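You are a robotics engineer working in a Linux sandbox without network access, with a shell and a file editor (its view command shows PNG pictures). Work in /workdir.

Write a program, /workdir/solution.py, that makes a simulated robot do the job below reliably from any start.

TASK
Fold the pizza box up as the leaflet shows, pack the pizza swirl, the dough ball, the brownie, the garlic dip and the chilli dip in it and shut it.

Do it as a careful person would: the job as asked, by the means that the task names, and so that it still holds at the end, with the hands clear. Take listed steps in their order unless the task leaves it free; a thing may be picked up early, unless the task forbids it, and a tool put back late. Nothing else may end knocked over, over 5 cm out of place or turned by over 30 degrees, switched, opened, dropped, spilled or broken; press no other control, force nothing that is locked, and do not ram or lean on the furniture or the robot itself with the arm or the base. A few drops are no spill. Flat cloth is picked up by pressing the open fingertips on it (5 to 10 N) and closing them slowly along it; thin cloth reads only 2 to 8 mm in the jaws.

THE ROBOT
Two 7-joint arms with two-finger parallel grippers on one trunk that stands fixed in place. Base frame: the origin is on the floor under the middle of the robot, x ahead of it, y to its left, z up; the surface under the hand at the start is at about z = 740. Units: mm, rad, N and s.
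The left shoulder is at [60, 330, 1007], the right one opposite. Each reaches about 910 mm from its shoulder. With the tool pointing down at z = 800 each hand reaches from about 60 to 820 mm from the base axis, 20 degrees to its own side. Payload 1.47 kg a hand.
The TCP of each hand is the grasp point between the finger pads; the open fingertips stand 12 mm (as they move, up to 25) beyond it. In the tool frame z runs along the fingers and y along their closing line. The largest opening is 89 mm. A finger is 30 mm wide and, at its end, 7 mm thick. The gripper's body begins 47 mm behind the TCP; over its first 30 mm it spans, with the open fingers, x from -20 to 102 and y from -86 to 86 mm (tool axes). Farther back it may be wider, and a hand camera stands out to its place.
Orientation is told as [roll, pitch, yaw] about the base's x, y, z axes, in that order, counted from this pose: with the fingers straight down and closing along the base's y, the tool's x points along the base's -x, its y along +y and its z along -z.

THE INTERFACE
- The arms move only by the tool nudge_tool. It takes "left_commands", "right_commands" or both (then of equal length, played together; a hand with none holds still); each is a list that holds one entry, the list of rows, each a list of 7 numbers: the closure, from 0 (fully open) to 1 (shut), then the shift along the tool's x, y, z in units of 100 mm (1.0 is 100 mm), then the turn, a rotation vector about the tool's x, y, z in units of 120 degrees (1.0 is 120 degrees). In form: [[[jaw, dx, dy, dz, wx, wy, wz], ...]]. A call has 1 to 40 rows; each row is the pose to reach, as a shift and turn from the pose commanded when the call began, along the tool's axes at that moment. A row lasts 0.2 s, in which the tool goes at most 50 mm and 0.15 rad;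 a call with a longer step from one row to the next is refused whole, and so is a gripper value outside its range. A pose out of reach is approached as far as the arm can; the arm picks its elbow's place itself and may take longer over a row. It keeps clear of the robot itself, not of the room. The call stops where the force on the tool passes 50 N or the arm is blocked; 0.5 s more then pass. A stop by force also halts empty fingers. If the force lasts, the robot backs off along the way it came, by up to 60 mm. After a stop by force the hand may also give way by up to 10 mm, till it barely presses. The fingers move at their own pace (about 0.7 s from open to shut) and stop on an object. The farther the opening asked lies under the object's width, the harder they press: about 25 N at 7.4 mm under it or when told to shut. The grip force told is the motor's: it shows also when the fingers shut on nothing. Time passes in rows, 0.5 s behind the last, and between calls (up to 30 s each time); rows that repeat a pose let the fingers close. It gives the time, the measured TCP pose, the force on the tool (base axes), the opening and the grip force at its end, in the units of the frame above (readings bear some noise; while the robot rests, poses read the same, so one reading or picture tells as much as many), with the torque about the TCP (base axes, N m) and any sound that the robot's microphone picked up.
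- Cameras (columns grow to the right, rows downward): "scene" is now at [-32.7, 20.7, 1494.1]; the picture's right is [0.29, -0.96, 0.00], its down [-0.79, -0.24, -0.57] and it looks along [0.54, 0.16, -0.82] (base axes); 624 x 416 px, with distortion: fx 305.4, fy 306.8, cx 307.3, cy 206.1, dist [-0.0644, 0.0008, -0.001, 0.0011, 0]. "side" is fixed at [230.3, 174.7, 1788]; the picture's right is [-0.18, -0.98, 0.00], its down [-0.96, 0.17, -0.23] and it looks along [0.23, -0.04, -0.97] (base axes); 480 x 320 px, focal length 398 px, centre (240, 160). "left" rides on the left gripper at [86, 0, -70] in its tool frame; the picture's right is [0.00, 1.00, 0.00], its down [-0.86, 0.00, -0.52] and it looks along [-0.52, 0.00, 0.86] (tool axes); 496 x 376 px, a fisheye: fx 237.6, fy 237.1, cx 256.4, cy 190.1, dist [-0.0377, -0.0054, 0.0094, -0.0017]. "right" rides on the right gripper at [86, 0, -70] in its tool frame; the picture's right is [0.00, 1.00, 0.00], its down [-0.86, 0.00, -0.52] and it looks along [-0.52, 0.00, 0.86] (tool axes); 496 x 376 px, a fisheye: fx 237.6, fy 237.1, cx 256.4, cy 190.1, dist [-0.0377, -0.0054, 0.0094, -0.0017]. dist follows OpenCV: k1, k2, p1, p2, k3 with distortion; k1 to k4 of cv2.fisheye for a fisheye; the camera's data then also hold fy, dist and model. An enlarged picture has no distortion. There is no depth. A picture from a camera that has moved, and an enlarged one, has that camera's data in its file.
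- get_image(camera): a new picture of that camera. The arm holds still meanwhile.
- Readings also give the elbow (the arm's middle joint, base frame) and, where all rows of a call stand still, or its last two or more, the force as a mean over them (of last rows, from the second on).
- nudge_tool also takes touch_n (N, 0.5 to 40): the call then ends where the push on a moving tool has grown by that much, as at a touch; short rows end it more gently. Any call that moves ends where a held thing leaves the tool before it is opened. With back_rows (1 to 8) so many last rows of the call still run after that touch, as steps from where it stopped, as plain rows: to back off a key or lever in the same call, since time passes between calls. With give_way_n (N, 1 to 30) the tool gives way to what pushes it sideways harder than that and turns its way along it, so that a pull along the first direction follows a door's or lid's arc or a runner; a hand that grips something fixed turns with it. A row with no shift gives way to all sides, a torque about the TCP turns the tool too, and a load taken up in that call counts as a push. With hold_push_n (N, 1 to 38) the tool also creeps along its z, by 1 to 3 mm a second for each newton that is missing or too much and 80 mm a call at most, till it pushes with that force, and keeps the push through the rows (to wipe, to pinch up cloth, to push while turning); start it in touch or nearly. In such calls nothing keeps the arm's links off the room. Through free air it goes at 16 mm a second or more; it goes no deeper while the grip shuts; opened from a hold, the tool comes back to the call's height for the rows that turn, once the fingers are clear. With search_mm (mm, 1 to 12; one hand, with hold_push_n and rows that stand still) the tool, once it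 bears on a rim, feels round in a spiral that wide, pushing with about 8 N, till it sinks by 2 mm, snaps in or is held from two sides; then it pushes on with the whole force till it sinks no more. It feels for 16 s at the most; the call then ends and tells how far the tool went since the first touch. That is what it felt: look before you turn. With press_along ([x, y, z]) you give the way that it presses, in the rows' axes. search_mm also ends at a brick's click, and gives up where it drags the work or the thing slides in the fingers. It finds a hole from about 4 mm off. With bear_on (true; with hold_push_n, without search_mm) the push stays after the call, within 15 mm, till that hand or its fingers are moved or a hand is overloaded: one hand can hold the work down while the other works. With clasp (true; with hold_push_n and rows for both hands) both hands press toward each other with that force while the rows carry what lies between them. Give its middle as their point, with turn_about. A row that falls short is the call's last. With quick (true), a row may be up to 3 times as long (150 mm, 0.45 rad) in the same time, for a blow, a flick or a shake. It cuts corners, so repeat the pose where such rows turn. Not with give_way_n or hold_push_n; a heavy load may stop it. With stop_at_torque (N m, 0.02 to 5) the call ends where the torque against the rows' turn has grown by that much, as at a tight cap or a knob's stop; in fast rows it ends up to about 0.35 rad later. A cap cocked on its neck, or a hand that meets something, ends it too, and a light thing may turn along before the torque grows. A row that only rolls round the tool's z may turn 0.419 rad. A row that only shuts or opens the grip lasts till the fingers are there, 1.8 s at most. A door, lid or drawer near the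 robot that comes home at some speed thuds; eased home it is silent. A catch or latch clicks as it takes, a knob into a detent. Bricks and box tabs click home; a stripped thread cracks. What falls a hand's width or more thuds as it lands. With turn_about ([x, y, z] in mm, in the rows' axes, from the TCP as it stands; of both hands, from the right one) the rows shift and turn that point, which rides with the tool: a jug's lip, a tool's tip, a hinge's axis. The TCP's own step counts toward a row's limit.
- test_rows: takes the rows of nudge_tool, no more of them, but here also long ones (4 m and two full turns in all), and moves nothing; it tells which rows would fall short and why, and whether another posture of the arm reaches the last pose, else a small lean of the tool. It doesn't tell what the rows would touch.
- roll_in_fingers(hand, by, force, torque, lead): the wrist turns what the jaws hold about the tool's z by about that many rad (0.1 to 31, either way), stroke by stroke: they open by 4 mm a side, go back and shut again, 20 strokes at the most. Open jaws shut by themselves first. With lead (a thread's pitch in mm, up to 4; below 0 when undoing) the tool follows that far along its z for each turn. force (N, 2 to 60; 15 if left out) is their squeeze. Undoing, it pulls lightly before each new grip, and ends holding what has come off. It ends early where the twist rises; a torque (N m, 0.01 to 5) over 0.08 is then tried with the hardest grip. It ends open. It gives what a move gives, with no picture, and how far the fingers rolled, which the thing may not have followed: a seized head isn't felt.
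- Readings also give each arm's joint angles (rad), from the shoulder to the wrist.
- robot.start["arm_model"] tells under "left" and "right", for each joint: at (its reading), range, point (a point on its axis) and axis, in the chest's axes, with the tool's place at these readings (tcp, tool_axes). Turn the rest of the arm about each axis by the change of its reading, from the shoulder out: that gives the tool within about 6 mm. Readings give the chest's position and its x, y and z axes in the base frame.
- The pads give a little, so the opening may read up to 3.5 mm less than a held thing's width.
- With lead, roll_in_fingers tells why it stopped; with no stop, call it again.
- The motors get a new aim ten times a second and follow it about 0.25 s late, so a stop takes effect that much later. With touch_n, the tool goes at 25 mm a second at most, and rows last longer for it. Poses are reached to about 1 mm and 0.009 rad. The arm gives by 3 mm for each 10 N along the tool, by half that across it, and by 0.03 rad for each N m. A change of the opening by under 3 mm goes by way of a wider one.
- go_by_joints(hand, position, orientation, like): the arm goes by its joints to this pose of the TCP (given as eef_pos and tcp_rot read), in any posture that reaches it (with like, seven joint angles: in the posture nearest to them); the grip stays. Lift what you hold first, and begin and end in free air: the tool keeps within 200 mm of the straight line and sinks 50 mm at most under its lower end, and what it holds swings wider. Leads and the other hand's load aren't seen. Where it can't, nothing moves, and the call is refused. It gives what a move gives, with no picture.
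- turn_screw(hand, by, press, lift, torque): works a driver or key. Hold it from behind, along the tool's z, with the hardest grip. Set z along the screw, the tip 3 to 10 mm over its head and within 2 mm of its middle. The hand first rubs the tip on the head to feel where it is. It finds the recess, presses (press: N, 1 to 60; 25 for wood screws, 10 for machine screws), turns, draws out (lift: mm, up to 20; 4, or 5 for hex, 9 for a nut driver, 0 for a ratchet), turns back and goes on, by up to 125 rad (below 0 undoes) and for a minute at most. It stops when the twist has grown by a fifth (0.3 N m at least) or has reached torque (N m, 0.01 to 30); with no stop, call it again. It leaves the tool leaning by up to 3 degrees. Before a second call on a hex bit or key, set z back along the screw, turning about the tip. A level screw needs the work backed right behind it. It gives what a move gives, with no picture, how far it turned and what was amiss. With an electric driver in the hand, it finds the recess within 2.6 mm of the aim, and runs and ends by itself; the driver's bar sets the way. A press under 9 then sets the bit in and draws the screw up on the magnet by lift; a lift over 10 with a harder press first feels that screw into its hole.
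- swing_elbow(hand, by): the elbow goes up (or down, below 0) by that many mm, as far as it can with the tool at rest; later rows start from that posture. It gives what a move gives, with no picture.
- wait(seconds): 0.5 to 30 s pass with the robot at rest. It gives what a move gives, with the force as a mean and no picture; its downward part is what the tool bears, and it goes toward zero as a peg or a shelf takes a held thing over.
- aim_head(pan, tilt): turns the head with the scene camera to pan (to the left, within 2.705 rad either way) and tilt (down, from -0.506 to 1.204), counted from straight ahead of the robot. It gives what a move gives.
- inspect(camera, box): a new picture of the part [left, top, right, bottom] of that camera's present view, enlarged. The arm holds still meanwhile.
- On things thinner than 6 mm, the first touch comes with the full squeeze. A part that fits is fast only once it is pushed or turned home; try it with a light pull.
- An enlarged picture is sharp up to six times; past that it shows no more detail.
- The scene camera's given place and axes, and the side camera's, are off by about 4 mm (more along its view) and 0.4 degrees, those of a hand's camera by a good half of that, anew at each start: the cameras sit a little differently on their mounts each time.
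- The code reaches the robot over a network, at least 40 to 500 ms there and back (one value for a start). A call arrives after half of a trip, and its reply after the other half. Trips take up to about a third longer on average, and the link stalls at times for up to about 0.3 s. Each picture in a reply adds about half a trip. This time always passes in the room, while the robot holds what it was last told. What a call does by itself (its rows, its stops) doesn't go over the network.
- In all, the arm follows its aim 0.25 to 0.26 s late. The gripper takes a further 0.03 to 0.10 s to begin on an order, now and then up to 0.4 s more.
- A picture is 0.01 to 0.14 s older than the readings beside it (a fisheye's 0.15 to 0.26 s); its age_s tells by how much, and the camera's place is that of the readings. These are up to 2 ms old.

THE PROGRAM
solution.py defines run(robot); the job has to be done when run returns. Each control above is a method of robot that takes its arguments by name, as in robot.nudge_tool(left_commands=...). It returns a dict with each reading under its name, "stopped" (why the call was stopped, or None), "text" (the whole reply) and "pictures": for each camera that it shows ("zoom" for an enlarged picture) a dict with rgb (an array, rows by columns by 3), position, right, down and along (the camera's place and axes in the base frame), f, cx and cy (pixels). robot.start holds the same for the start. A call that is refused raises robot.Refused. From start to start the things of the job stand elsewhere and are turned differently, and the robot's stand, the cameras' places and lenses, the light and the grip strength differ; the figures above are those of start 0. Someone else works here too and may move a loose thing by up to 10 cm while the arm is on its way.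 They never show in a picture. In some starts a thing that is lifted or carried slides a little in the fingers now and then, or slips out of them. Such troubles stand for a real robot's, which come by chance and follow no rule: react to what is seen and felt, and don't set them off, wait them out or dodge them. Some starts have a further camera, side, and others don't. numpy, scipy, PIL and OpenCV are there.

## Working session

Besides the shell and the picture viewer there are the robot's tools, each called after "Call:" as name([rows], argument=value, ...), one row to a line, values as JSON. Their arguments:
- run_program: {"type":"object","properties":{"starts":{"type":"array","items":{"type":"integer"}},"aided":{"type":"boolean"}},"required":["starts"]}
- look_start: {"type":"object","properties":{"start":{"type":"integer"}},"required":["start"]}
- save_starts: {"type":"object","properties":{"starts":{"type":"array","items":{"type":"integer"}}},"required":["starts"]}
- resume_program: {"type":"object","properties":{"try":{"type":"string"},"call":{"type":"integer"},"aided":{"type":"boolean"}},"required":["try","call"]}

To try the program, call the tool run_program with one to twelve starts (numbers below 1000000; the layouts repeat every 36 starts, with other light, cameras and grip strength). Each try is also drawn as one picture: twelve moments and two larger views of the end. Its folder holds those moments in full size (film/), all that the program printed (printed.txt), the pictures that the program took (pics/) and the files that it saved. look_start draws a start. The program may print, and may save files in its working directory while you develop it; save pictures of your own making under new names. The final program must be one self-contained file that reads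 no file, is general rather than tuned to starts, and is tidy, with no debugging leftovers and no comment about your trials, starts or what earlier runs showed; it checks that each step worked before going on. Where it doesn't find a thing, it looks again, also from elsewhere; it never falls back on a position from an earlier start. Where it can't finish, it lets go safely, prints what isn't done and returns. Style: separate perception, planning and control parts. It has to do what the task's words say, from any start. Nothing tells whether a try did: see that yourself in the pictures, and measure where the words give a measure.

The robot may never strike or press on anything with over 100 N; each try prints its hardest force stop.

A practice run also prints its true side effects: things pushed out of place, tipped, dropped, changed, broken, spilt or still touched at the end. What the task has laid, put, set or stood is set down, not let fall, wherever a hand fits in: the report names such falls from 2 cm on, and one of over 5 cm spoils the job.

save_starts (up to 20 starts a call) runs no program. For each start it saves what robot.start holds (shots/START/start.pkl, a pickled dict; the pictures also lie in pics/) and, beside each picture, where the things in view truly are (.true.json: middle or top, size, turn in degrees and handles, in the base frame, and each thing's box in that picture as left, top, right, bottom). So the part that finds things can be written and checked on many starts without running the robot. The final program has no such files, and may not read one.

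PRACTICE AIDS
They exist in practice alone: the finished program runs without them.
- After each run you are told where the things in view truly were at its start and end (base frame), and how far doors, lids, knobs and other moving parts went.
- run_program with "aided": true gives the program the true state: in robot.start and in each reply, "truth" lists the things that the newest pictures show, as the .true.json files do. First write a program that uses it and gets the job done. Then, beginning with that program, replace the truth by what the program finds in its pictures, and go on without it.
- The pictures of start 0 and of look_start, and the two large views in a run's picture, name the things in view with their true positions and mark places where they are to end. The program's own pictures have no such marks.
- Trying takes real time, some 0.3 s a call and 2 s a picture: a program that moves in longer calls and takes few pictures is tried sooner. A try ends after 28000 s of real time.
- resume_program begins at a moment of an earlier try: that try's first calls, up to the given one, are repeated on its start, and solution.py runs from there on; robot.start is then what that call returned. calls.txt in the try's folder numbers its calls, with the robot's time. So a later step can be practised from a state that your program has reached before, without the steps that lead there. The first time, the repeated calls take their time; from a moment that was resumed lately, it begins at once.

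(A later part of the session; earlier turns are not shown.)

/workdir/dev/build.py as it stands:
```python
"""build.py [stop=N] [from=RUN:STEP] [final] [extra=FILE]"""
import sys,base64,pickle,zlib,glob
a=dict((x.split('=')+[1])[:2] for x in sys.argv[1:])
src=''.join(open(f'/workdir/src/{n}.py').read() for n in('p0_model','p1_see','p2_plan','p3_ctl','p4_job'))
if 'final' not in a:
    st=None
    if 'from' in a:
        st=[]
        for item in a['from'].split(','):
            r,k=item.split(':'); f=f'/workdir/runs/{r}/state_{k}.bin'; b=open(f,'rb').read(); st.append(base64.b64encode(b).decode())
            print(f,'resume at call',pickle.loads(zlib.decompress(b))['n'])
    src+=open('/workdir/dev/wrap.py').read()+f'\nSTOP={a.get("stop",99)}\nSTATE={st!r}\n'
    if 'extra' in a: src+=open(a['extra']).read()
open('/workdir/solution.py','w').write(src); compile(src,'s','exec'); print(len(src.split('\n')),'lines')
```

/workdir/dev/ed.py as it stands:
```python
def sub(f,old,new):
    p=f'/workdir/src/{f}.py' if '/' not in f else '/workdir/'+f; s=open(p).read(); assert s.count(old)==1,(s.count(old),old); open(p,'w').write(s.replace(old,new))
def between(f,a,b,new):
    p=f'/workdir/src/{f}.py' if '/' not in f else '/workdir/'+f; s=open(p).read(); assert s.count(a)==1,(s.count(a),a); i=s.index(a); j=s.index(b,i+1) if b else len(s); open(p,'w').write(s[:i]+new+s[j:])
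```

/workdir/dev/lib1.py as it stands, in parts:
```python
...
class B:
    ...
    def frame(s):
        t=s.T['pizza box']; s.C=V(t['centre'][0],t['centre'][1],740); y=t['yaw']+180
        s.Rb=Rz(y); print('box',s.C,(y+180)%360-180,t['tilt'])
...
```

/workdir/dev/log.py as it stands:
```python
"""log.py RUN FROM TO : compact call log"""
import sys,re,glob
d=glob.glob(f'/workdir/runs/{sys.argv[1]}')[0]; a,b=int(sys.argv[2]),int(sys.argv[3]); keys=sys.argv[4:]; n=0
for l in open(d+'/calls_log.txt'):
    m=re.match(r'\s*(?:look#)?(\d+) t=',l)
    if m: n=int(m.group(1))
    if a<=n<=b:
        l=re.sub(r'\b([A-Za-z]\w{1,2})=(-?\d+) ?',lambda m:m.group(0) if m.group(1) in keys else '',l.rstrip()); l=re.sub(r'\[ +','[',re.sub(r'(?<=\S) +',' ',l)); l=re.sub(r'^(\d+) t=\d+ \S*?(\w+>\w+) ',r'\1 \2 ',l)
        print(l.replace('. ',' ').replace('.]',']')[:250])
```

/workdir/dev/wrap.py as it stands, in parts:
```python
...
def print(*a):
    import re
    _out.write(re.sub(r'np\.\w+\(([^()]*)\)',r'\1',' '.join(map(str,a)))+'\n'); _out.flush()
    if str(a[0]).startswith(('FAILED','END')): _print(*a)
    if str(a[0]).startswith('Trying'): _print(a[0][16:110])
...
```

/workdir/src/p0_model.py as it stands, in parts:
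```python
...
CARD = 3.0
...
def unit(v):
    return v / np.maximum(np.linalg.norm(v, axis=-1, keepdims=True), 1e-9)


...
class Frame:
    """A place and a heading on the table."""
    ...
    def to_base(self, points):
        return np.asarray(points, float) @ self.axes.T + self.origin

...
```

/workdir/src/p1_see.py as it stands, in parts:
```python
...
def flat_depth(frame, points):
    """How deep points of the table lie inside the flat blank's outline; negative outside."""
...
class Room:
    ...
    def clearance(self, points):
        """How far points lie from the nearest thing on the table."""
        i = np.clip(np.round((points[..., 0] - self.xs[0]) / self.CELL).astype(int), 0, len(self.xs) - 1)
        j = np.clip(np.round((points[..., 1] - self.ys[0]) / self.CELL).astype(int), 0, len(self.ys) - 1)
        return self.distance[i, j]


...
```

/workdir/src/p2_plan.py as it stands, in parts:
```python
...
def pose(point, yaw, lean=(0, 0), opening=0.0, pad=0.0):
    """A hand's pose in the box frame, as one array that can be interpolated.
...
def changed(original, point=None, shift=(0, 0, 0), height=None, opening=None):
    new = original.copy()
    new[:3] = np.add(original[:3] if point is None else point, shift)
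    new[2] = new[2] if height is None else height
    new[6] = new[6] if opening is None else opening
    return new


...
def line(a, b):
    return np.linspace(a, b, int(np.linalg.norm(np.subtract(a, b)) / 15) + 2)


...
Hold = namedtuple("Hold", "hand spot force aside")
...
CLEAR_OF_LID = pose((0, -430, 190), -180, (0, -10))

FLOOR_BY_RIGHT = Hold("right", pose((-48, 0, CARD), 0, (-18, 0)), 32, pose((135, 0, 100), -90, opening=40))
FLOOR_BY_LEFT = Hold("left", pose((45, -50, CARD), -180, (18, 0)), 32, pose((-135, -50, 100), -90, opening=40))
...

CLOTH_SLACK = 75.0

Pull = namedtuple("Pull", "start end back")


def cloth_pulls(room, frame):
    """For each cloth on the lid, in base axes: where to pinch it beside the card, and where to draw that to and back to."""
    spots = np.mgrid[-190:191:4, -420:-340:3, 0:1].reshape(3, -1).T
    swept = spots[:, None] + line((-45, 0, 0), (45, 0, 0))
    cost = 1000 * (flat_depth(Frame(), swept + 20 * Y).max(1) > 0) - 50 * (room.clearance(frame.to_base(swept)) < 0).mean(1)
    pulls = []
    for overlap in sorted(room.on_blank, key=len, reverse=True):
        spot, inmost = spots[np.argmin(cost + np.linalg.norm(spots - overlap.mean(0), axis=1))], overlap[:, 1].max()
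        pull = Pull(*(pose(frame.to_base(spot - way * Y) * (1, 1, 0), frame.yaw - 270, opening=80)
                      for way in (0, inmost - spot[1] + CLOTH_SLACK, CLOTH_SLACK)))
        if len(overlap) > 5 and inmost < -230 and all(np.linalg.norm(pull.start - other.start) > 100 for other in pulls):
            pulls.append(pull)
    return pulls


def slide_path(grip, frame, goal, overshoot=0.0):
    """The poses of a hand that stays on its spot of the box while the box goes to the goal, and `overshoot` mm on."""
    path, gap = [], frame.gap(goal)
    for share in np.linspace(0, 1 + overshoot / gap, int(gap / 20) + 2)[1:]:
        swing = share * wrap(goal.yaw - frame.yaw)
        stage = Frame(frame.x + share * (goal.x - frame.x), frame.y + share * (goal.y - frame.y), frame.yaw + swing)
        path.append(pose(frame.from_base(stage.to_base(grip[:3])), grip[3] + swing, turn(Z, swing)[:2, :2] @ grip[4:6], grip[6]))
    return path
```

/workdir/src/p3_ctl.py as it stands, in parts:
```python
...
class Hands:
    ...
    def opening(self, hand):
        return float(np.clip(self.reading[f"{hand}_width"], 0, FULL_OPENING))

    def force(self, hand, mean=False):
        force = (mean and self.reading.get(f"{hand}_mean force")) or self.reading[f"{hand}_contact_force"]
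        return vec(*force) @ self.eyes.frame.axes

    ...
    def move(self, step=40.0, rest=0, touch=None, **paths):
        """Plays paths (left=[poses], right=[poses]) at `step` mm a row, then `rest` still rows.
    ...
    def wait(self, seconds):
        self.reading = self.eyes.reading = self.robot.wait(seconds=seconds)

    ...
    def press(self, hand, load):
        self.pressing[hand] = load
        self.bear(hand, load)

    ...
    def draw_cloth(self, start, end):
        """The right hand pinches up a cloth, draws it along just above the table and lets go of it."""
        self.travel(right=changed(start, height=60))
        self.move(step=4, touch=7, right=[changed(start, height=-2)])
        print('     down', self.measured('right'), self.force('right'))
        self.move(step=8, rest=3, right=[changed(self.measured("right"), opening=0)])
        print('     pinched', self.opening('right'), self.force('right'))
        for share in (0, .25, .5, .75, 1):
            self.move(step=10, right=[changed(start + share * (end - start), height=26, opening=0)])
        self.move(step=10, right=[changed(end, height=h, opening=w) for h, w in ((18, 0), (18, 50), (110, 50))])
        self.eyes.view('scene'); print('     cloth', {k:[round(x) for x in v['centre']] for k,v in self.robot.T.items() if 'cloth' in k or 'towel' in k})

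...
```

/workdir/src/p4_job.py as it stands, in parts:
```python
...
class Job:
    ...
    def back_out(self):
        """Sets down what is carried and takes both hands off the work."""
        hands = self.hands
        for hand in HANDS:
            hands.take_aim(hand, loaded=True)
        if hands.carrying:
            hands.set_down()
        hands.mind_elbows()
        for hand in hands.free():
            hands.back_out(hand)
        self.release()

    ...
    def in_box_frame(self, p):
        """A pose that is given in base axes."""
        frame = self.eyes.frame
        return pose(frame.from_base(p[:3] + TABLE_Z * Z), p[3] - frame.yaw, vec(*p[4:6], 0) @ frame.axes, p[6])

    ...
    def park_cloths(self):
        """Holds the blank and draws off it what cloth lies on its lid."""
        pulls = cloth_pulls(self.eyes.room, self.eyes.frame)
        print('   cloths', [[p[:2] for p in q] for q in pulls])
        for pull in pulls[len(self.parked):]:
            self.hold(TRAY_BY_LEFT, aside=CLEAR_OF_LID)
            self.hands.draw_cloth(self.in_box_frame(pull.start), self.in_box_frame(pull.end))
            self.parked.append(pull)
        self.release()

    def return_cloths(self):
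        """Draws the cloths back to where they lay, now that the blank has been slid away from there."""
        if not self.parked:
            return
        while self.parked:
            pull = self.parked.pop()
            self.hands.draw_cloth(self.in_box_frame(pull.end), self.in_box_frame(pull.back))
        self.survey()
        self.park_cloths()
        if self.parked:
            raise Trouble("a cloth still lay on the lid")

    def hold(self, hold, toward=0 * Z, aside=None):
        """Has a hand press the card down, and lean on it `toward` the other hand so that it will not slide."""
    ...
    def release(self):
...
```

Call:
run_program(starts=[13,21,26,32,27], aided=true)

```text
start 13: the program ran to its end; ended at 279 s after 146 calls; force stops 5, the hardest at 50 N; side effects: red towel was pushed out of place; yellow cloth was pushed out of place; pizza box right dust is still touched; picture: runs/070_start13/film.png
truly, at the start (base frame, mm): pizza box middle [413.0, 51.0, 741.0], turned 167.0 degrees; pizza swirl middle [550.0, 451.0, 761.0], turned -101.0 degrees; pizza box inside top [413.0, 49.0, 743.0], turned 167.0 degrees; dough ball middle [456.0, 468.0, 764.0], turned -61.0 degrees; brownie middle [363.0, 486.0, 760.0], turned -93.0 degrees; garlic dip middle [489.0, 383.0, 762.0], turned 79.0 degrees; chilli dip middle [395.0, 401.0, 762.0], turned 99.0 degrees; pizza box left side middle [528.0, 24.0, 741.0], turned to -0.0 degrees (shut 90.0, open 0.0); white serving board middle [449.0, 429.0, 745.0], turned 79.0 degrees; pizza box front wall middle [441.0, 171.0, 742.0], turned to 0.1 degrees (shut 90.0, open 0.0); pizza box back wall middle [385.0, -69.0, 742.0], turned to 0.0 degrees (shut 90.0, open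 0.0); pizza box left front ear middle [556.0, 144.0, 742.0], turned to 0.1 degrees (shut 90.0, open 0.0); pizza box left back ear middle [501.0, -95.0, 742.0], turned to 0.0 degrees (shut 90.0, open 0.0); pizza box wall top middle [448.0, 200.0, 742.0], turned to -0.0 degrees (shut 90.0, open 0.0); pizza box right side middle [298.0, 77.0, 741.0], turned to 0.0 degrees (shut 90.0, open 0.0); pizza box inner wall middle [454.0, 229.0, 742.0], turned to -0.0 degrees (shut 90.0, open 0.0)
truly, at the end (base frame, mm): pizza box middle [369.0, -190.0, 742.0], turned 151.0 degrees; pizza swirl middle [550.0, 451.0, 761.0], turned -101.0 degrees; pizza box inside top [369.0, -192.0, 743.0], turned 151.0 degrees; dough ball middle [456.0, 468.0, 764.0], turned -61.0 degrees; brownie middle [363.0, 486.0, 760.0], turned -93.0 degrees; garlic dip middle [489.0, 383.0, 762.0], turned 79.0 degrees; chilli dip middle [395.0, 401.0, 762.0], turned 99.0 degrees; pizza box front wall middle [428.0, -82.0, 742.0], turned to 0.2 degrees (shut 90.0, open 0.0); yellow cloth middle [223.0, -588.0, 754.0]; pizza box wall top middle [443.0, -56.0, 742.0], turned to 0.2 degrees (shut 90.0, open 0.0); pizza box inner wall middle [457.0, -30.0, 742.0], turned to -0.1 degrees (shut 90.0, open 0.0); pizza box lid flap middle [200.0, -501.0, 748.0], turned to -1.1 degrees (shut 90.0, open 0.0); pizza box right front ear middle [324.0, -26.0, 742.0], turned to 0.9 degrees (shut 90.0, open 0.0); pizza box left front ear middle [532.0, -139.0, 743.0], turned to 0.6 degrees (shut 90.0, open 0.0); pizza box right side middle [266.0, -134.0, 742.0], turned to 1.1 degrees (shut 90.0, open 0.0); pizza box left lid wing middle [347.0, -457.0, 746.0], turned to 0.1 degrees (shut 90.0, open 0.0)
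truly, parts that move: pizza box left side turns from 90 (shut) to 0 (open) degrees: -0 at the start, -0 to 1.7 on the way, 1.4 at the end; pizza box front wall turns from 90 (shut) to 0 (open) degrees: 0.1 at the start, 0.1 to 1 on the way, 0.2 at the end; pizza box back wall turns from 90 (shut) to 0 (open) degrees: 0 at the start, 0 to 1.1 on the way, 0.8 at the end; pizza box left front ear turns from 90 (shut) to 0 (open) degrees: 0.1 at the start, 0 to 1.2 on the way, 0.6 at the end; pizza box left back ear turns from 90 (shut) to 0 (open) degrees: 0 at the start, 0 to 0 on the way, 0 at the end; pizza box wall top turns from 90 (shut) to 0 (open) degrees: -0 at the start, -0.3 to 0.2 on the way, 0.2 at the end; pizza box right side turns from 90 (shut) to 0 (open) degrees: 0 at the start, 0 to 1.2 on the way, 1.1 at the end; pizza box inner wall turns from 90 (shut) to 0 (open) degrees: -0 at the start, -0.2 to -0 on the way, -0.1 at the end
get the cloth off the blank: stopped in row 3 (left hand): the force on the tool passed its li
get the cloth off the blank: stopped in row 4 (left hand): the force on the tool passed its li
get the cloth off the blank: stopped in row 3 (left hand): the force on the tool passed its li
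get the cloth off the blank: stopped in row 5 (left hand): the force on the tool passed its li
FAILED call 140 Trouble('stopped in row 4 (left hand): the force on the tool passed its limit at 50 N (the readings are from after the stop); the commanded pose is now the measured one') @ perform:1431 > park_cloths:1536 > draw_cloth:1301 > move:1168 Fs=1 Ns=1 Ffe=1 Nfe=1 k1=1 k2=1 k3=-1

start 21: the program ran to its end; ended at 86 s after 44 calls; force stops 0; side effects: red towel was pushed out of place; picture: runs/070_start21/film.png
truly, at the start (base frame, mm): pizza box middle [412.0, 179.0, 741.0], turned -158.0 degrees; pizza swirl middle [345.0, 471.0, 761.0], turned 104.0 degrees; pizza box inside top [413.0, 177.0, 743.0], turned -158.0 degrees; dough ball middle [437.0, 494.0, 764.0], turned 144.0 degrees; brownie middle [529.0, 518.0, 760.0], turned 112.0 degrees; garlic dip middle [371.0, 558.0, 762.0], turned -76.0 degrees; chilli dip middle [464.0, 582.0, 762.0], turned -56.0 degrees; pizza box back wall middle [459.0, 65.0, 742.0], turned to 0.0 degrees (shut 90.0, open 0.0); pizza box left back ear middle [568.0, 111.0, 741.0], turned to 0.0 degrees (shut 90.0, open 0.0); pizza box right back ear middle [350.0, 20.0, 741.0], turned to 0.0 degrees (shut 90.0, open 0.0); pizza box lid middle [505.0, -44.0, 742.0], turned to 0.5 degrees (shut 90.0, open 0.0); white serving board middle [427.0, 533.0, 745.0], turned -76.0 degrees; pizza box left side middle [521.0, 224.0, 741.0], turned to 0.0 degrees (shut 90.0, open 0.0); pizza box left lid wing middle [606.0, -6.0, 742.0], turned to -0.0 degrees (shut 90.0, open 0.0); pizza box right side middle [303.0, 134.0, 741.0], turned to 0.0 degrees (shut 90.0, open 0.0); pizza box right lid wing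 middle [406.0, -89.0, 742.0], turned to -0.0 degrees (shut 90.0, open 0.0)
truly, at the end (base frame, mm): pizza box middle [412.0, 178.0, 741.0], turned -158.0 degrees; pizza swirl middle [345.0, 471.0, 761.0], turned 104.0 degrees; pizza box inside top [413.0, 177.0, 743.0], turned -158.0 degrees; dough ball middle [437.0, 494.0, 764.0], turned 144.0 degrees; brownie middle [529.0, 518.0, 760.0], turned 112.0 degrees; garlic dip middle [371.0, 558.0, 762.0], turned -76.0 degrees; chilli dip middle [464.0, 582.0, 762.0], turned -56.0 degrees; red-striped towel middle [585.0, -271.0, 754.0]; pizza box front wall middle [365.0, 292.0, 742.0], turned to 0.0 degrees (shut 90.0, open 0.0); pizza box wall top middle [354.0, 320.0, 742.0], turned to -0.0 degrees (shut 90.0, open 0.0); pizza box right side middle [303.0, 133.0, 742.0], turned to 0.0 degrees (shut 90.0, open 0.0); pizza box inner wall middle [343.0, 347.0, 742.0], turned to -0.0 degrees (shut 90.0, open 0.0); pizza box left side middle [522.0, 223.0, 742.0], turned to 0.0 degrees (shut 90.0, open 0.0); pizza box right front ear middle [256.0, 247.0, 742.0], turned to 0.0 degrees (shut 90.0, open 0.0); pizza box left front ear middle [475.0, 337.0, 742.0], turned to 0.0 degrees (shut 90.0, open 0.0); pizza box back wall middle [459.0, 64.0, 742.0], turned to 0.0 degrees (shut 90.0, open 0.0)
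truly, parts that move: pizza box back wall turns from 90 (shut) to 0 (open) degrees: 0 at the start, 0 to 0 on the way, 0 at the end; pizza box left back ear turns from 90 (shut) to 0 (open) degrees: 0 at the start, 0 to 0 on the way, 0 at the end; pizza box right back ear turns from 90 (shut) to 0 (open) degrees: 0 at the start, 0 to 0 on the way, 0 at the end; pizza box lid turns from 90 (shut) to 0 (open) degrees: 0.5 at the start, 0.5 to 0.5 on the way, 0.5 at the end; pizza box left side turns from 90 (shut) to 0 (open) degrees: 0 at the start, 0 to 0 on the way, 0 at the end; pizza box left lid wing turns from 90 (shut) to 0 (open) degrees: -0 at the start, -0 to -0 on the way, -0 at the end; pizza box right side turns from 90 (shut) to 0 (open) degrees: 0 at the start, 0 to 0 on the way, 0 at the end; pizza box right lid wing turns from 90 (shut) to 0 (open) degrees: -0 at the start, -0 to -0 on the way, -0 at the end
FAILED call 41 PicklingError("Can't pickle <class '<run_path>.Pull'>: import of module '<run_path>' failed") @ snapshot:1894

start 26: the program ran to its end; ended at 73 s after 47 calls; force stops 0; side effects: red towel was pushed out of place; picture: runs/070_start26/film.png
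truly, at the start (base frame, mm): pizza box middle [418.0, 114.0, 741.0], turned -169.0 degrees; pizza swirl middle [321.0, 450.0, 761.0], turned 83.0 degrees; pizza box inside top [419.0, 112.0, 743.0], turned -169.0 degrees; dough ball middle [415.0, 439.0, 764.0], turned 123.0 degrees; brownie middle [509.0, 427.0, 760.0], turned 91.0 degrees; garlic dip middle [377.0, 522.0, 762.0], turned -97.0 degrees; chilli dip middle [472.0, 510.0, 762.0], turned -77.0 degrees; pizza box back wall middle [442.0, -7.0, 741.0], turned to -0.0 degrees (shut 90.0, open 0.0); pizza box left side middle [534.0, 136.0, 741.0], turned to 0.0 degrees (shut 90.0, open 0.0); pizza box left back ear middle [557.0, 16.0, 741.0], turned to 0.0 degrees (shut 90.0, open 0.0); pizza box right side middle [302.0, 91.0, 741.0], turned to 0.0 degrees (shut 90.0, open 0.0); white serving board middle [420.0, 478.0, 745.0], turned -97.0 degrees; pizza box front wall middle [395.0, 235.0, 741.0], turned to -0.0 degrees (shut 90.0, open 0.0); pizza box right back ear middle [326.0, -29.0, 741.0], turned to 0.0 degrees (shut 90.0, open 0.0); pizza box inner wall middle [384.0, 293.0, 741.0], turned to -0.0 degrees (shut 90.0, open 0.0); pizza box left front ear middle [511.0, 256.0, 741.0], turned to -0.0 degrees (shut 90.0, open 0.0)
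truly, at the end (base frame, mm): pizza box middle [418.0, 114.0, 741.0], turned -169.0 degrees; pizza swirl middle [321.0, 450.0, 761.0], turned 83.0 degrees; pizza box inside top [419.0, 112.0, 743.0], turned -169.0 degrees; dough ball middle [415.0, 439.0, 764.0], turned 123.0 degrees; brownie middle [509.0, 427.0, 760.0], turned 91.0 degrees; garlic dip middle [377.0, 522.0, 762.0], turned -97.0 degrees; chilli dip middle [472.0, 510.0, 762.0], turned -77.0 degrees; red-striped towel middle [512.0, -389.0, 757.0]; pizza box front wall middle [395.0, 235.0, 742.0], turned to 0.0 degrees (shut 90.0, open 0.0); pizza box wall top middle [389.0, 264.0, 742.0], turned to -0.0 degrees (shut 90.0, open 0.0); pizza box inner wall middle [383.0, 293.0, 742.0], turned to -0.0 degrees (shut 90.0, open 0.0); pizza box right front ear middle [279.0, 211.0, 742.0], turned to 0.0 degrees (shut 90.0, open 0.0); pizza box right side middle [302.0, 91.0, 742.0], turned to 0.0 degrees (shut 90.0, open 0.0); pizza box left front ear middle [511.0, 257.0, 742.0], turned to 0.0 degrees (shut 90.0, open 0.0); pizza box left side middle [534.0, 136.0, 742.0], turned to 0.0 degrees (shut 90.0, open 0.0); pizza box lid flap middle [486.0, -234.0, 742.0], turned to -0.5 degrees (shut 90.0, open 0.0)
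truly, parts that move: pizza box back wall turns from 90 (shut) to 0 (open) degrees: -0 at the start, -0 to -0 on the way, 0 at the end; pizza box left side turns from 90 (shut) to 0 (open) degrees: 0 at the start, 0 to 0 on the way, 0 at the end; pizza box left back ear turns from 90 (shut) to 0 (open) degrees: 0 at the start, 0 to 0 on the way, 0 at the end; pizza box right side turns from 90 (shut) to 0 (open) degrees: 0 at the start, 0 to 0 on the way, 0 at the end; pizza box front wall turns from 90 (shut) to 0 (open) degrees: -0 at the start, -0 to -0 on the way, 0 at the end; pizza box right back ear turns from 90 (shut) to 0 (open) degrees: 0 at the start, 0 to 0 on the way, 0 at the end; pizza box inner wall turns from 90 (shut) to 0 (open) degrees: -0 at the start, -0 to -0 on the way, -0 at the end; pizza box left front ear turns from 90 (shut) to 0 (open) degrees: -0 at the start, -0 to -0 on the way, 0 at the end
FAILED call 43 PicklingError("Can't pickle <class '<run_path>.Pull'>: import of module '<run_path>' failed") @ snapshot:1894

start 32: the program ran to its end; ended at 105 s after 79 calls; force stops 1, the hardest at 50 N; side effects: red towel was pushed out of place; yellow cloth was pushed out of place; red towel is still touched; yellow cloth is still touched; picture: runs/070_start32/film.png
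truly, at the start (base frame, mm): pizza box middle [482.0, 163.0, 741.0], turned 177.0 degrees; pizza swirl middle [474.0, 575.0, 761.0], turned -85.0 degrees; pizza box inside top [482.0, 161.0, 743.0], turned 177.0 degrees; dough ball middle [379.0, 567.0, 764.0], turned -45.0 degrees; brownie middle [285.0, 559.0, 760.0], turned -77.0 degrees; garlic dip middle [434.0, 493.0, 762.0], turned 95.0 degrees; chilli dip middle [338.0, 486.0, 762.0], turned 115.0 degrees; white serving board middle [383.0, 527.0, 745.0], turned 95.0 degrees; pizza box left back ear middle [593.0, 34.0, 741.0], turned to 0.0 degrees (shut 90.0, open 0.0); pizza box back wall middle [476.0, 40.0, 742.0], turned to 0.1 degrees (shut 90.0, open 0.0); pizza box left lid wing middle [577.0, -87.0, 743.0], turned to -0.0 degrees (shut 90.0, open 0.0); pizza box lid middle [469.0, -78.0, 743.0], turned to 0.7 degrees (shut 90.0, open 0.0); pizza box inner wall middle [491.0, 345.0, 742.0], turned to 0.0 degrees (shut 90.0, open 0.0); pizza box wall top middle [490.0, 316.0, 742.0], turned to 0.0 degrees (shut 90.0, open 0.0); pizza box left side middle [600.0, 157.0, 741.0], turned to 0.0 degrees (shut 90.0, open 0.0); pizza box right front ear middle [370.0, 291.0, 742.0], turned to 0.0 degrees (shut 90.0, open 0.0)
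truly, at the end (base frame, mm): pizza box middle [416.0, 85.0, 742.0], turned 146.0 degrees; pizza swirl middle [474.0, 575.0, 761.0], turned -85.0 degrees; pizza box inside top [415.0, 83.0, 743.0], turned 146.0 degrees; dough ball middle [379.0, 567.0, 764.0], turned -45.0 degrees; brownie middle [285.0, 559.0, 760.0], turned -77.0 degrees; garlic dip middle [434.0, 493.0, 762.0], turned 95.0 degrees; chilli dip middle [338.0, 486.0, 762.0], turned 115.0 degrees; red-striped towel middle [246.0, -268.0, 814.0]; pizza box front wall middle [485.0, 187.0, 742.0], turned to 0.5 degrees (shut 90.0, open 0.0); pizza box wall top middle [502.0, 211.0, 742.0], turned to 0.4 degrees (shut 90.0, open 0.0); pizza box inner wall middle [518.0, 236.0, 742.0], turned to 0.3 degrees (shut 90.0, open 0.0); pizza box left front ear middle [582.0, 120.0, 742.0], turned to 0.6 degrees (shut 90.0, open 0.0); pizza box right front ear middle [387.0, 253.0, 742.0], turned to 0.6 degrees (shut 90.0, open 0.0); pizza box left side middle [513.0, 18.0, 742.0], turned to 0.5 degrees (shut 90.0, open 0.0); pizza box right side middle [318.0, 151.0, 742.0], turned to 0.4 degrees (shut 90.0, open 0.0); pizza box lid flap middle [217.0, -207.0, 771.0], turned to -0.1 degrees (shut 90.0, open 0.0)
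truly, parts that move: pizza box left back ear turns from 90 (shut) to 0 (open) degrees: 0 at the start, 0 to 0 on the way, 0 at the end; pizza box back wall turns from 90 (shut) to 0 (open) degrees: 0.1 at the start, 0.1 to 0.1 on the way, 0.1 at the end; pizza box left lid wing turns from 90 (shut) to 0 (open) degrees: -0 at the start, -0 to -0 on the way, -0 at the end; pizza box lid turns from 90 (shut) to 0 (open) degrees: 0.7 at the start, 0.7 to 0.7 on the way, 0.7 at the end; pizza box inner wall turns from 90 (shut) to 0 (open) degrees: 0 at the start, 0 to 0.3 on the way, 0.3 at the end; pizza box wall top turns from 90 (shut) to 0 (open) degrees: 0 at the start, 0 to 0.4 on the way, 0.4 at the end; pizza box left side turns from 90 (shut) to 0 (open) degrees: 0 at the start, 0 to 0.5 on the way, 0.5 at the end; pizza box right front ear turns from 90 (shut) to 0 (open) degrees: 0 at the start, 0 to 0.7 on the way, 0.6 at the end
get the cloth off the blank: stopped in row 5 (left hand): the force on the tool passed its li
get the cloth off the blank: the box has moved
get the cloth off the blank: the box has moved
get the cloth off the blank: the box has moved
FAILED call 75 Trouble('the box has moved') @ perform:1431 > park_cloths:1535 > hold:1559 > hover:1492

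start 27: the program ran to its end; ended at 72 s after 44 calls; force stops 0; side effects: red towel was pushed out of place; picture: runs/070_start27/film.png
truly, at the start (base frame, mm): pizza box middle [468.0, 181.0, 742.0], turned -155.0 degrees; pizza swirl middle [454.0, 508.0, 761.0], turned 90.0 degrees; pizza box inside top [469.0, 179.0, 743.0], turned -155.0 degrees; dough ball middle [549.0, 508.0, 764.0], turned 130.0 degrees; brownie middle [644.0, 509.0, 760.0], turned 98.0 degrees; garlic dip middle [501.0, 586.0, 762.0], turned -90.0 degrees; chilli dip middle [597.0, 587.0, 762.0], turned -70.0 degrees; pizza box right back ear middle [413.0, 20.0, 742.0], turned to 0.0 degrees (shut 90.0, open 0.0); pizza box right side middle [361.0, 131.0, 742.0], turned to -0.0 degrees (shut 90.0, open 0.0); pizza box back wall middle [521.0, 69.0, 742.0], turned to -0.0 degrees (shut 90.0, open 0.0); pizza box right lid wing middle [474.0, -87.0, 742.0], turned to -0.0 degrees (shut 90.0, open 0.0); pizza box inner wall middle [391.0, 346.0, 742.0], turned to -0.0 degrees (shut 90.0, open 0.0); pizza box right front ear middle [310.0, 242.0, 742.0], turned to 0.0 degrees (shut 90.0, open 0.0); white serving board middle [549.0, 548.0, 745.0], turned -90.0 degrees; pizza box wall top middle [403.0, 319.0, 742.0], turned to -0.0 degrees (shut 90.0, open 0.0); pizza box lid middle [571.0, -38.0, 742.0], turned to 0.5 degrees (shut 90.0, open 0.0)
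truly, at the end (base frame, mm): pizza box middle [468.0, 179.0, 741.0], turned -156.0 degrees; pizza swirl middle [454.0, 508.0, 761.0], turned 90.0 degrees; pizza box inside top [468.0, 177.0, 743.0], turned -156.0 degrees; dough ball middle [549.0, 508.0, 764.0], turned 130.0 degrees; brownie middle [644.0, 509.0, 760.0], turned 98.0 degrees; garlic dip middle [501.0, 586.0, 762.0], turned -90.0 degrees; chilli dip middle [597.0, 587.0, 762.0], turned -70.0 degrees; red-striped towel middle [648.0, -306.0, 757.0]; pizza box front wall middle [417.0, 291.0, 742.0], turned to 0.1 degrees (shut 90.0, open 0.0); pizza box wall top middle [405.0, 318.0, 742.0], turned to -0.0 degrees (shut 90.0, open 0.0); pizza box inner wall middle [393.0, 345.0, 742.0], turned to -0.0 degrees (shut 90.0, open 0.0); pizza box left side middle [576.0, 227.0, 742.0], turned to 0.2 degrees (shut 90.0, open 0.0); pizza box right side middle [360.0, 131.0, 742.0], turned to 0.0 degrees (shut 90.0, open 0.0); pizza box left front ear middle [526.0, 338.0, 742.0], turned to 0.1 degrees (shut 90.0, open 0.0); pizza box right front ear middle [310.0, 243.0, 742.0], turned to 0.0 degrees (shut 90.0, open 0.0); pizza box back wall middle [518.0, 66.0, 742.0], turned to 0.1 degrees (shut 90.0, open 0.0)
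truly, parts that move: pizza box right back ear turns from 90 (shut) to 0 (open) degrees: 0 at the start, 0 to 0 on the way, 0 at the end; pizza box right side turns from 90 (shut) to 0 (open) degrees: -0 at the start, -0 to -0 on the way, 0 at the end; pizza box back wall turns from 90 (shut) to 0 (open) degrees: -0 at the start, -0 to 0.1 on the way, 0.1 at the end; pizza box right lid wing turns from 90 (shut) to 0 (open) degrees: -0 at the start, -0 to -0 on the way, -0 at the end; pizza box inner wall turns from 90 (shut) to 0 (open) degrees: -0 at the start, -0 to -0 on the way, -0 at the end; pizza box right front ear turns from 90 (shut) to 0 (open) degrees: 0 at the start, 0 to 0 on the way, 0 at the end; pizza box wall top turns from 90 (shut) to 0 (open) degrees: -0 at the start, -0 to -0 on the way, -0 at the end; pizza box lid turns from 90 (shut) to 0 (open) degrees: 0.5 at the start, 0.5 to 0.5 on the way, 0.5 at the end
FAILED call 41 PicklingError("Can't pickle <class '<run_path>.Pull'>: import of module '<run_path>' failed") @ snapshot:1894
```

```bash
cd /workdir; python dev/log.py 070_start13 27 46 k2 k3 | cut -c1-200 | grep -v '! stopped in row .*changed'; echo; python dev/log.py 070_start32 27 56 k2 k3 | cut -c1-200| grep -v '! stopped in row .*changed'; grep -h cloth runs/070_start{13,32}/out.txt | cut -c1-200 | head -20
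```

```text
27 press>bear | L n4 [0.9 45.2 3.2] y-180 l[-1 18] w0.0 F[-0.6 1.1 25.4] e178,295,1274 k2=1
28 draw_cloth>travel | L(still) n0 [0.9 45.2 3.2] y-180 l[-1 18] w0.0 F[-1.3 0.6 24.4] e178,295,1274 | R n16 [25.4 -399 60.8] y-270 l[0 0] w79.8 F[-0.1 0.1 -0.5] e17,-307,1300 k2=1
29 park_cloths>draw_cloth | L(still) n0 [0.7 45.2 4.1] y-180 l[-1 18] w0.0 F[-1.8 0.6 4 ] e178,296,1278 | R n16 [26.8 -398.4 5.1] y-270 l[1 0] w80.5 F[0.2 -1.2 3.4] e85,-323,1303 k2=1 k3=-2
30 press>bear | L n5 [0.8 45.2 3.6] y-180 l[-1 18] w0.0 F[-0.3 0.1 11.7] e178,296,1278 k2=1 k3=-2
31 press>bear | L n5 [0.7 45.2 3.1] y-180 l[-2 19] w0.0 F[1.6 1.3 21.2] e179,295,1276 k2=1 k3=-2
32 park_cloths>draw_cloth | L(still) n0 [0.7 45.2 3.1] y-180 l[-2 18] w0.0 F[0.7 1.3 23 ] e179,295,1276 | R n13 [26.8 -398.8 6 ] y-270 l[0 0] w7.0 F[0.9 -1.5 1.5] e71,-319,1305 k2=1 k3=-1
33 park_cloths>draw_cloth | L(still) n0 [0.7 45.2 3.1] y-180 l[-2 18] w0.0 F[2 1.8 21.5] e179,295,1276 | R n3 [26.6 -399.3 25.8] y-270 l[-0 -0] w7.0 F[0.3 0.4 -0.7] e42,-318,1304 k2=1
34 park_cloths>draw_cloth | L(still) n0 [0.1 44 3.5] y-180 l[-1 19] w0.0 F[0.2 -1.4 22.1] e179,295,1276 | R n4 [25.9 -435.8 25.2] y-270 l[-0 -0] w6.6 F[-0.3 9 -1.8] e41,-318,1303 k2=1
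35 park_cloths>draw_cloth | L(still) n0 [0 43.5 3.3] y-180 l[-1 19] w0.0 F[-0.7 -2.6 23.1] e179,295,1276 | R n4 [26.5 -475.2 25 ] y-270 l[-1 -0] w4.5 F[0.6 8.3 -1.3] e44,-320,1305 k2=1 k3=-2
36 park_cloths>draw_cloth | L(still) n0 [0.4 42.7 4.1] y-180 l[-1 19] w0.0 F[0.6 0.2 2.5] e179,295,1276 | R n4 [25.2 -482.5 24.8] y-270 l[-0 -0] w4.5 F[-0.4 -0.4 -0.4] e44,-320,1304 k2=1
      ! stopped in row 3 (left hand): the force on the tool passed its limit at 50 N (the readings are from after the stop); the commanded pose is now the measured one
37 back_out>back_out | L(still) n0 [0.2 42.6 4.1] y-180 l[-1 19] w0.0 F[0.8 0.4 1.9] e179,295,1276 | R n12 [26 -481.6 110 ] y-270 l[-0 -0] w16.1 F[0.5 0 0.6] e-33,-289,1291 k2=1
38 release>let_go | L n3 [-0.1 41.3 13.6] y-180 l[-1 19] w0.0 F[0.3 -0.5 0.2] e167,297,1281 k2=1
39 back_out>release | L n3 [-1.1 43.8 95.5] y-180 l[-1 19] w0.0 F[-0.2 -0 1.1] e101,308,1299 k2=1
  look#43 t=74 [403.6 16.2 -16.5] moved [-9.4 -34.1 -3.4] err [0.6 0.2 0.5] tilt 0 k2=1
44 hold>travel | R n15 [0.3 -429.7 190.7] y-180 l[0 -10] w0.2 F[0.5 0.7 -0.6] e-143,-333,1225 k2=1
45 hover>travel | L n3 [0.1 44.5 90.2] y-180 l[-0 18] w0.0 F[0.5 -0.5 -0.1] e123,301,1297 k2=1
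46 travel>mind_elbows k2=1
      ! right hand out of reach, approached as far as the arm can: row 1

27 press>bear | L n4 [0.1 45.1 3.5] y-180 l[-1 18] w0.2 F[-0.9 1 26.3] e189,308,1275
28 draw_cloth>travel | L(still) n0 [0.1 45.1 3.5] y-180 l[-1 18] w0.2 F[-1.3 0.7 25.2] e189,308,1275 | R n16 [41.8 -398.5 60.8] y-270 l[0 -0] w79.7 F[-0.9 -0.6 -0.5] e159,-308,1283
29 park_cloths>draw_cloth | L(still) n0 [0.1 45.4 4.2] y-180 l[-1 18] w0.2 F[-0.9 -0.5 3.5] e187,306,1275 | R n16 [42.9 -398.8 7.6] y-270 l[0 -0] w80.3 F[0.2 -0.1 3 ] e197,-299,1270
30 press>bear | L n5 [0.1 45.4 3.7] y-180 l[-1 18] w0.2 F[1.7 -0.6 11 ] e187,306,1275
31 press>bear | L n5 [0.1 45.4 3.3] y-180 l[-1 19] w0.2 F[0.4 0.2 22.9] e187,307,1276
32 park_cloths>draw_cloth | L(still) n0 [0.1 45.5 3.3] y-180 l[-1 19] w0.2 F[0.9 -1 22.7] e187,307,1276 | R n13 [43.1 -399.1 8.9] y-270 l[0 -0] w8.6 F[0.5 -1.5 3.8] e191,-302,1272
33 park_cloths>draw_cloth | L(still) n0 [0.1 45.5 3.3] y-180 l[-1 19] w0.2 F[-0.6 -1.2 23.4] e187,307,1276 | R n2 [41.9 -398.2 25.4] y-270 l[-0 0] w7.0 F[0.3 -0.1 0.1] e178,-303,1278
34 park_cloths>draw_cloth | L(still) n0 [0.1 45.5 3.3] y-180 l[-1 19] w0.2 F[-0.6 -0 23.6] e187,307,1276 | R n5 [42 -445.2 26.7] y-270 l[-0 0] w3.8 F[0.2 2.2 0 ] e175,-313,1283
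35 park_cloths>draw_cloth | L(still) n0 [0.3 44 4.5] y-180 l[-1 19] w0.2 F[-0.4 -0.2 1.5] e187,307,1276 | R n5 [42.8 -478.5 25.9] y-269 l[-0 0] w3.8 F[-0.3 -1.1 0.4] e171,-320,1279 k3=-4
      ! stopped in row 5 (left hand): the force on the tool passed its limit at 50 N (the readings are from after the stop); the commanded pose is now the measured one
36 back_out>back_out | L(still) n0 [0.5 43.9 4.4] y-180 l[-1 19] w0.2 F[0.1 0.9 4.6] e187,307,1276 | R n11 [42 -477.5 110.1] y-269 l[-0 -0] w16.4 F[0.6 0.2 0.6] e118,-325,1299 k3=-4
37 release>let_go | L n3 [-0.4 43.7 13.1] y-180 l[-1 19] w0.2 F[-0.5 0.2 -0.4] e180,306,1278 k3=-4
38 back_out>release | L n3 [0.1 43.4 94.3] y-180 l[-1 19] w0.2 F[0.8 0.3 0 ] e125,318,1296 k3=-4
  look#42 t=70 [483.8 108 -7.6] moved [1.6 -55.1 -4.6] err [0.8 1 0.4] tilt 0 k3=-4
43 hold>travel | R n15 [-1.3 -429 190.3] y-180 l[0 -10] w2.3 F[-0.1 0.3 -0.6] e6,-352,1301
44 hover>travel | L n4 [-0.4 44 89.6] y-180 l[-0 18] w0.2 F[-1 -0.9 0.7] e143,307,1290
  look#48 t=78 [462.1 99.4 -15.7] moved [-21.7 -8.6 -8.1] err [1.1 2.4 0.3] tilt 0
49 back_out>back_out | L n5 [10.3 66.5 117.8] y-172 l[-3 18] w0.2 F[0.1 1 0 ] e129,314,1296
  look#52 t=84 [461.9 98.9 -15.7] moved [-0.3 -0.6 -0 ] err [0.9 1.9 0.3] tilt 0
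53 hold>travel | R n5 [0.4 -430.3 190.2] y-180 l[0 -10] w2.3 F[0.7 -0.9 -0.2] e-86,-354,1266
54 hover>travel | L n4 [0.5 44.8 90 ] y-180 l[0 18] w0.2 F[-0.1 0.2 0.2] e142,307,1294
== 1 get the cloth off the blank (call 16, t=17, real 50)
   cloths [[array([ 348.5, -344. ]), array([ 313.3, -495.9]), array([ 331.6, -417.1])], [array([ 482.2, -316.5]), array([ 456. , -429.6]), array([ 465.2, -389.6])]]
Trying again to get the cloth off the blank: stopped in row 3 (left hand): the force on the tool passed its limit at 50 N (the readings are from after the stop); the commanded pose is now the measured
   cloths [[array([ 315.2, -373.7]), array([ 271. , -523.2]), array([ 293.9, -445.7])], [array([ 430.7, -364.1]), array([ 393.5, -489.8]), array([ 409.4, -436.1])]]
Trying again to get the cloth off the blank: stopped in row 4 (left hand): the force on the tool passed its limit at 50 N (the readings are from after the stop); the commanded pose is now the measured
   cloths [[array([ 296.8, -411.4]), array([ 245.7, -558.7]), array([ 272.3, -482.3])], [array([ 425.1, -395.6]), array([ 387.1, -505.2]), array([ 400.5, -466.4])]]
Trying again to get the cloth off the blank: stopped in row 3 (left hand): the force on the tool passed its limit at 50 N (the readings are from after the stop); the commanded pose is now the measured
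   cloths [[array([ 272.6, -474.9]), array([ 212.5, -625.2]), array([ 244.8, -544.5])], [array([ 387.4, -478.7]), array([ 335.4, -608.8]), array([ 359.5, -548.4])]]
Trying again to get the cloth off the blank: stopped in row 5 (left hand): the force on the tool passed its limit at 50 N (the readings are from after the stop); the commanded pose is now the measured
   cloths [[array([ 265.1, -516.3]), array([ 196.3, -656.2]), array([ 232. , -583.6])]]
FAILED call 140 Trouble('stopped in row 4 (left hand): the force on the tool passed its limit at 50 N (the readings are from after the stop); the commanded pose is now the measured one') @ perform:143
== 1 get the cloth off the blank (call 16, t=16, real 43)
   cloths [[array([ 503.5, -237.5]), array([ 493.5, -428.1]), array([ 499.6, -312.4])], [array([ 341., -205.]), array([ 334.8, -323.2]), array([ 337.1, -279.9])]]
Trying again to get the cloth off the blank: stopped in row 5 (left hand): the force on the tool passed its limit at 50 N (the readings are from after the stop); the commanded pose is now the measured
   cloths [[array([ 480.6, -294.1]), array([ 455.4, -483.3]), array([ 470.7, -368.4])], [array([ 311.3, -232.2]), array([ 297.7, -334.6]), array([ 301.4, -306.5])]]
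Trying again to get the cloth off the blank: the box has moved
   cloths [[array([ 367.4, -289.1]), array([ 315.8, -472.8]), array([ 347.2, -361.3])]]
Trying again to get the cloth off the blank: the box has moved
   cloths [[array([ 329. , -290.2]), array([ 257., -467.]), array([ 300.7, -359.7])]]
Trying again to get the cloth off the blank: the box has moved
```

```bash
cd /workdir; cat > /tmp/e.py <<'E'
exec(open('/workdir/dev/ed.py').read())
between('p2_plan','CLOTH_SLACK = 75.0','def slide_path','''CLOTH_SLACK = 75.0


def cloth_pulls(room, frame):
    """For each cloth on the lid, in base axes: where to pinch it beside the card, and where to draw that to and back to."""
    spots = np.mgrid[-190:191:4, -420:-340:3, 0:1].reshape(3, -1).T
    swept = spots[:, None] + line((-45, 0, 0), (45, 0, 0))
    cost = 1000 * (flat_depth(Frame(), swept + 20 * Y).max(1) > 0) - 50 * (room.clearance(frame.to_base(swept)) < 0).mean(1)
    pulls = []
    for overlap in sorted(room.on_blank, key=len, reverse=True):
        spot, inmost = spots[np.argmin(cost + np.linalg.norm(spots - overlap.mean(0), axis=1))], overlap[:, 1].max()
        pull = [pose(frame.to_base(spot + way * unit(spot - BLANK_BY_LEFT.spot[:3])) * (1, 1, 0), frame.yaw - 270, opening=80)
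                for way in (0, inmost - spot[1] + CLOTH_SLACK, CLOTH_SLACK)]
        if len(overlap) > 5 and inmost < -230 and all(np.linalg.norm(pull[0] - other[0]) > 100 for other in pulls):
            pulls.append(pull)
    return pulls


''')
sub('p2_plan','''FLOOR_BY_RIGHT = Hold(''','''BLANK_BY_LEFT = Hold("left", pose((0, 45, CARD), -180, (0, 12)), 36, CLEAR_OF_LID)
FLOOR_BY_RIGHT = Hold(''')
between('p4_job','        for pull in pulls[len(self.parked):]:','        self.release()','''        for start, end, back in pulls[len(self.parked):]:
            self.hold(BLANK_BY_LEFT, Y)
            self.hands.draw_cloth(self.in_box_frame(start), self.in_box_frame(end))
            self.parked.append((end, back))
''')
sub('p4_job','''            pull = self.parked.pop()
            self.hands.draw_cloth(self.in_box_frame(pull.end), self.in_box_frame(pull.back))
''','''            self.hands.draw_cloth(*map(self.in_box_frame, self.parked.pop()))
''')
between('p3_ctl','        for share in (0, .25, .5, .75, 1):','        self.move(step=10, right=[changed(end','''        for hand, load in self.pressing.items():
            self.press(hand, load)
        o=[]
        for stage in np.linspace(start, end, int(np.linalg.norm(end - start) / 8) + 2):
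            for _ in range(8):
                self.move(step=8, right=[changed(stage, height=26, opening=0)])
                o.append('%.0f'%self.force('right')[1])
                if np.linalg.norm(self.force("right")) < 12:
                    break
                self.wait(1); o[-1]+='w'
        print('     pull', ' '.join(o), self.opening('right'))
''')
E
python /tmp/e.py; python dev/build.py stop=2
```

```text
1931 lines
```

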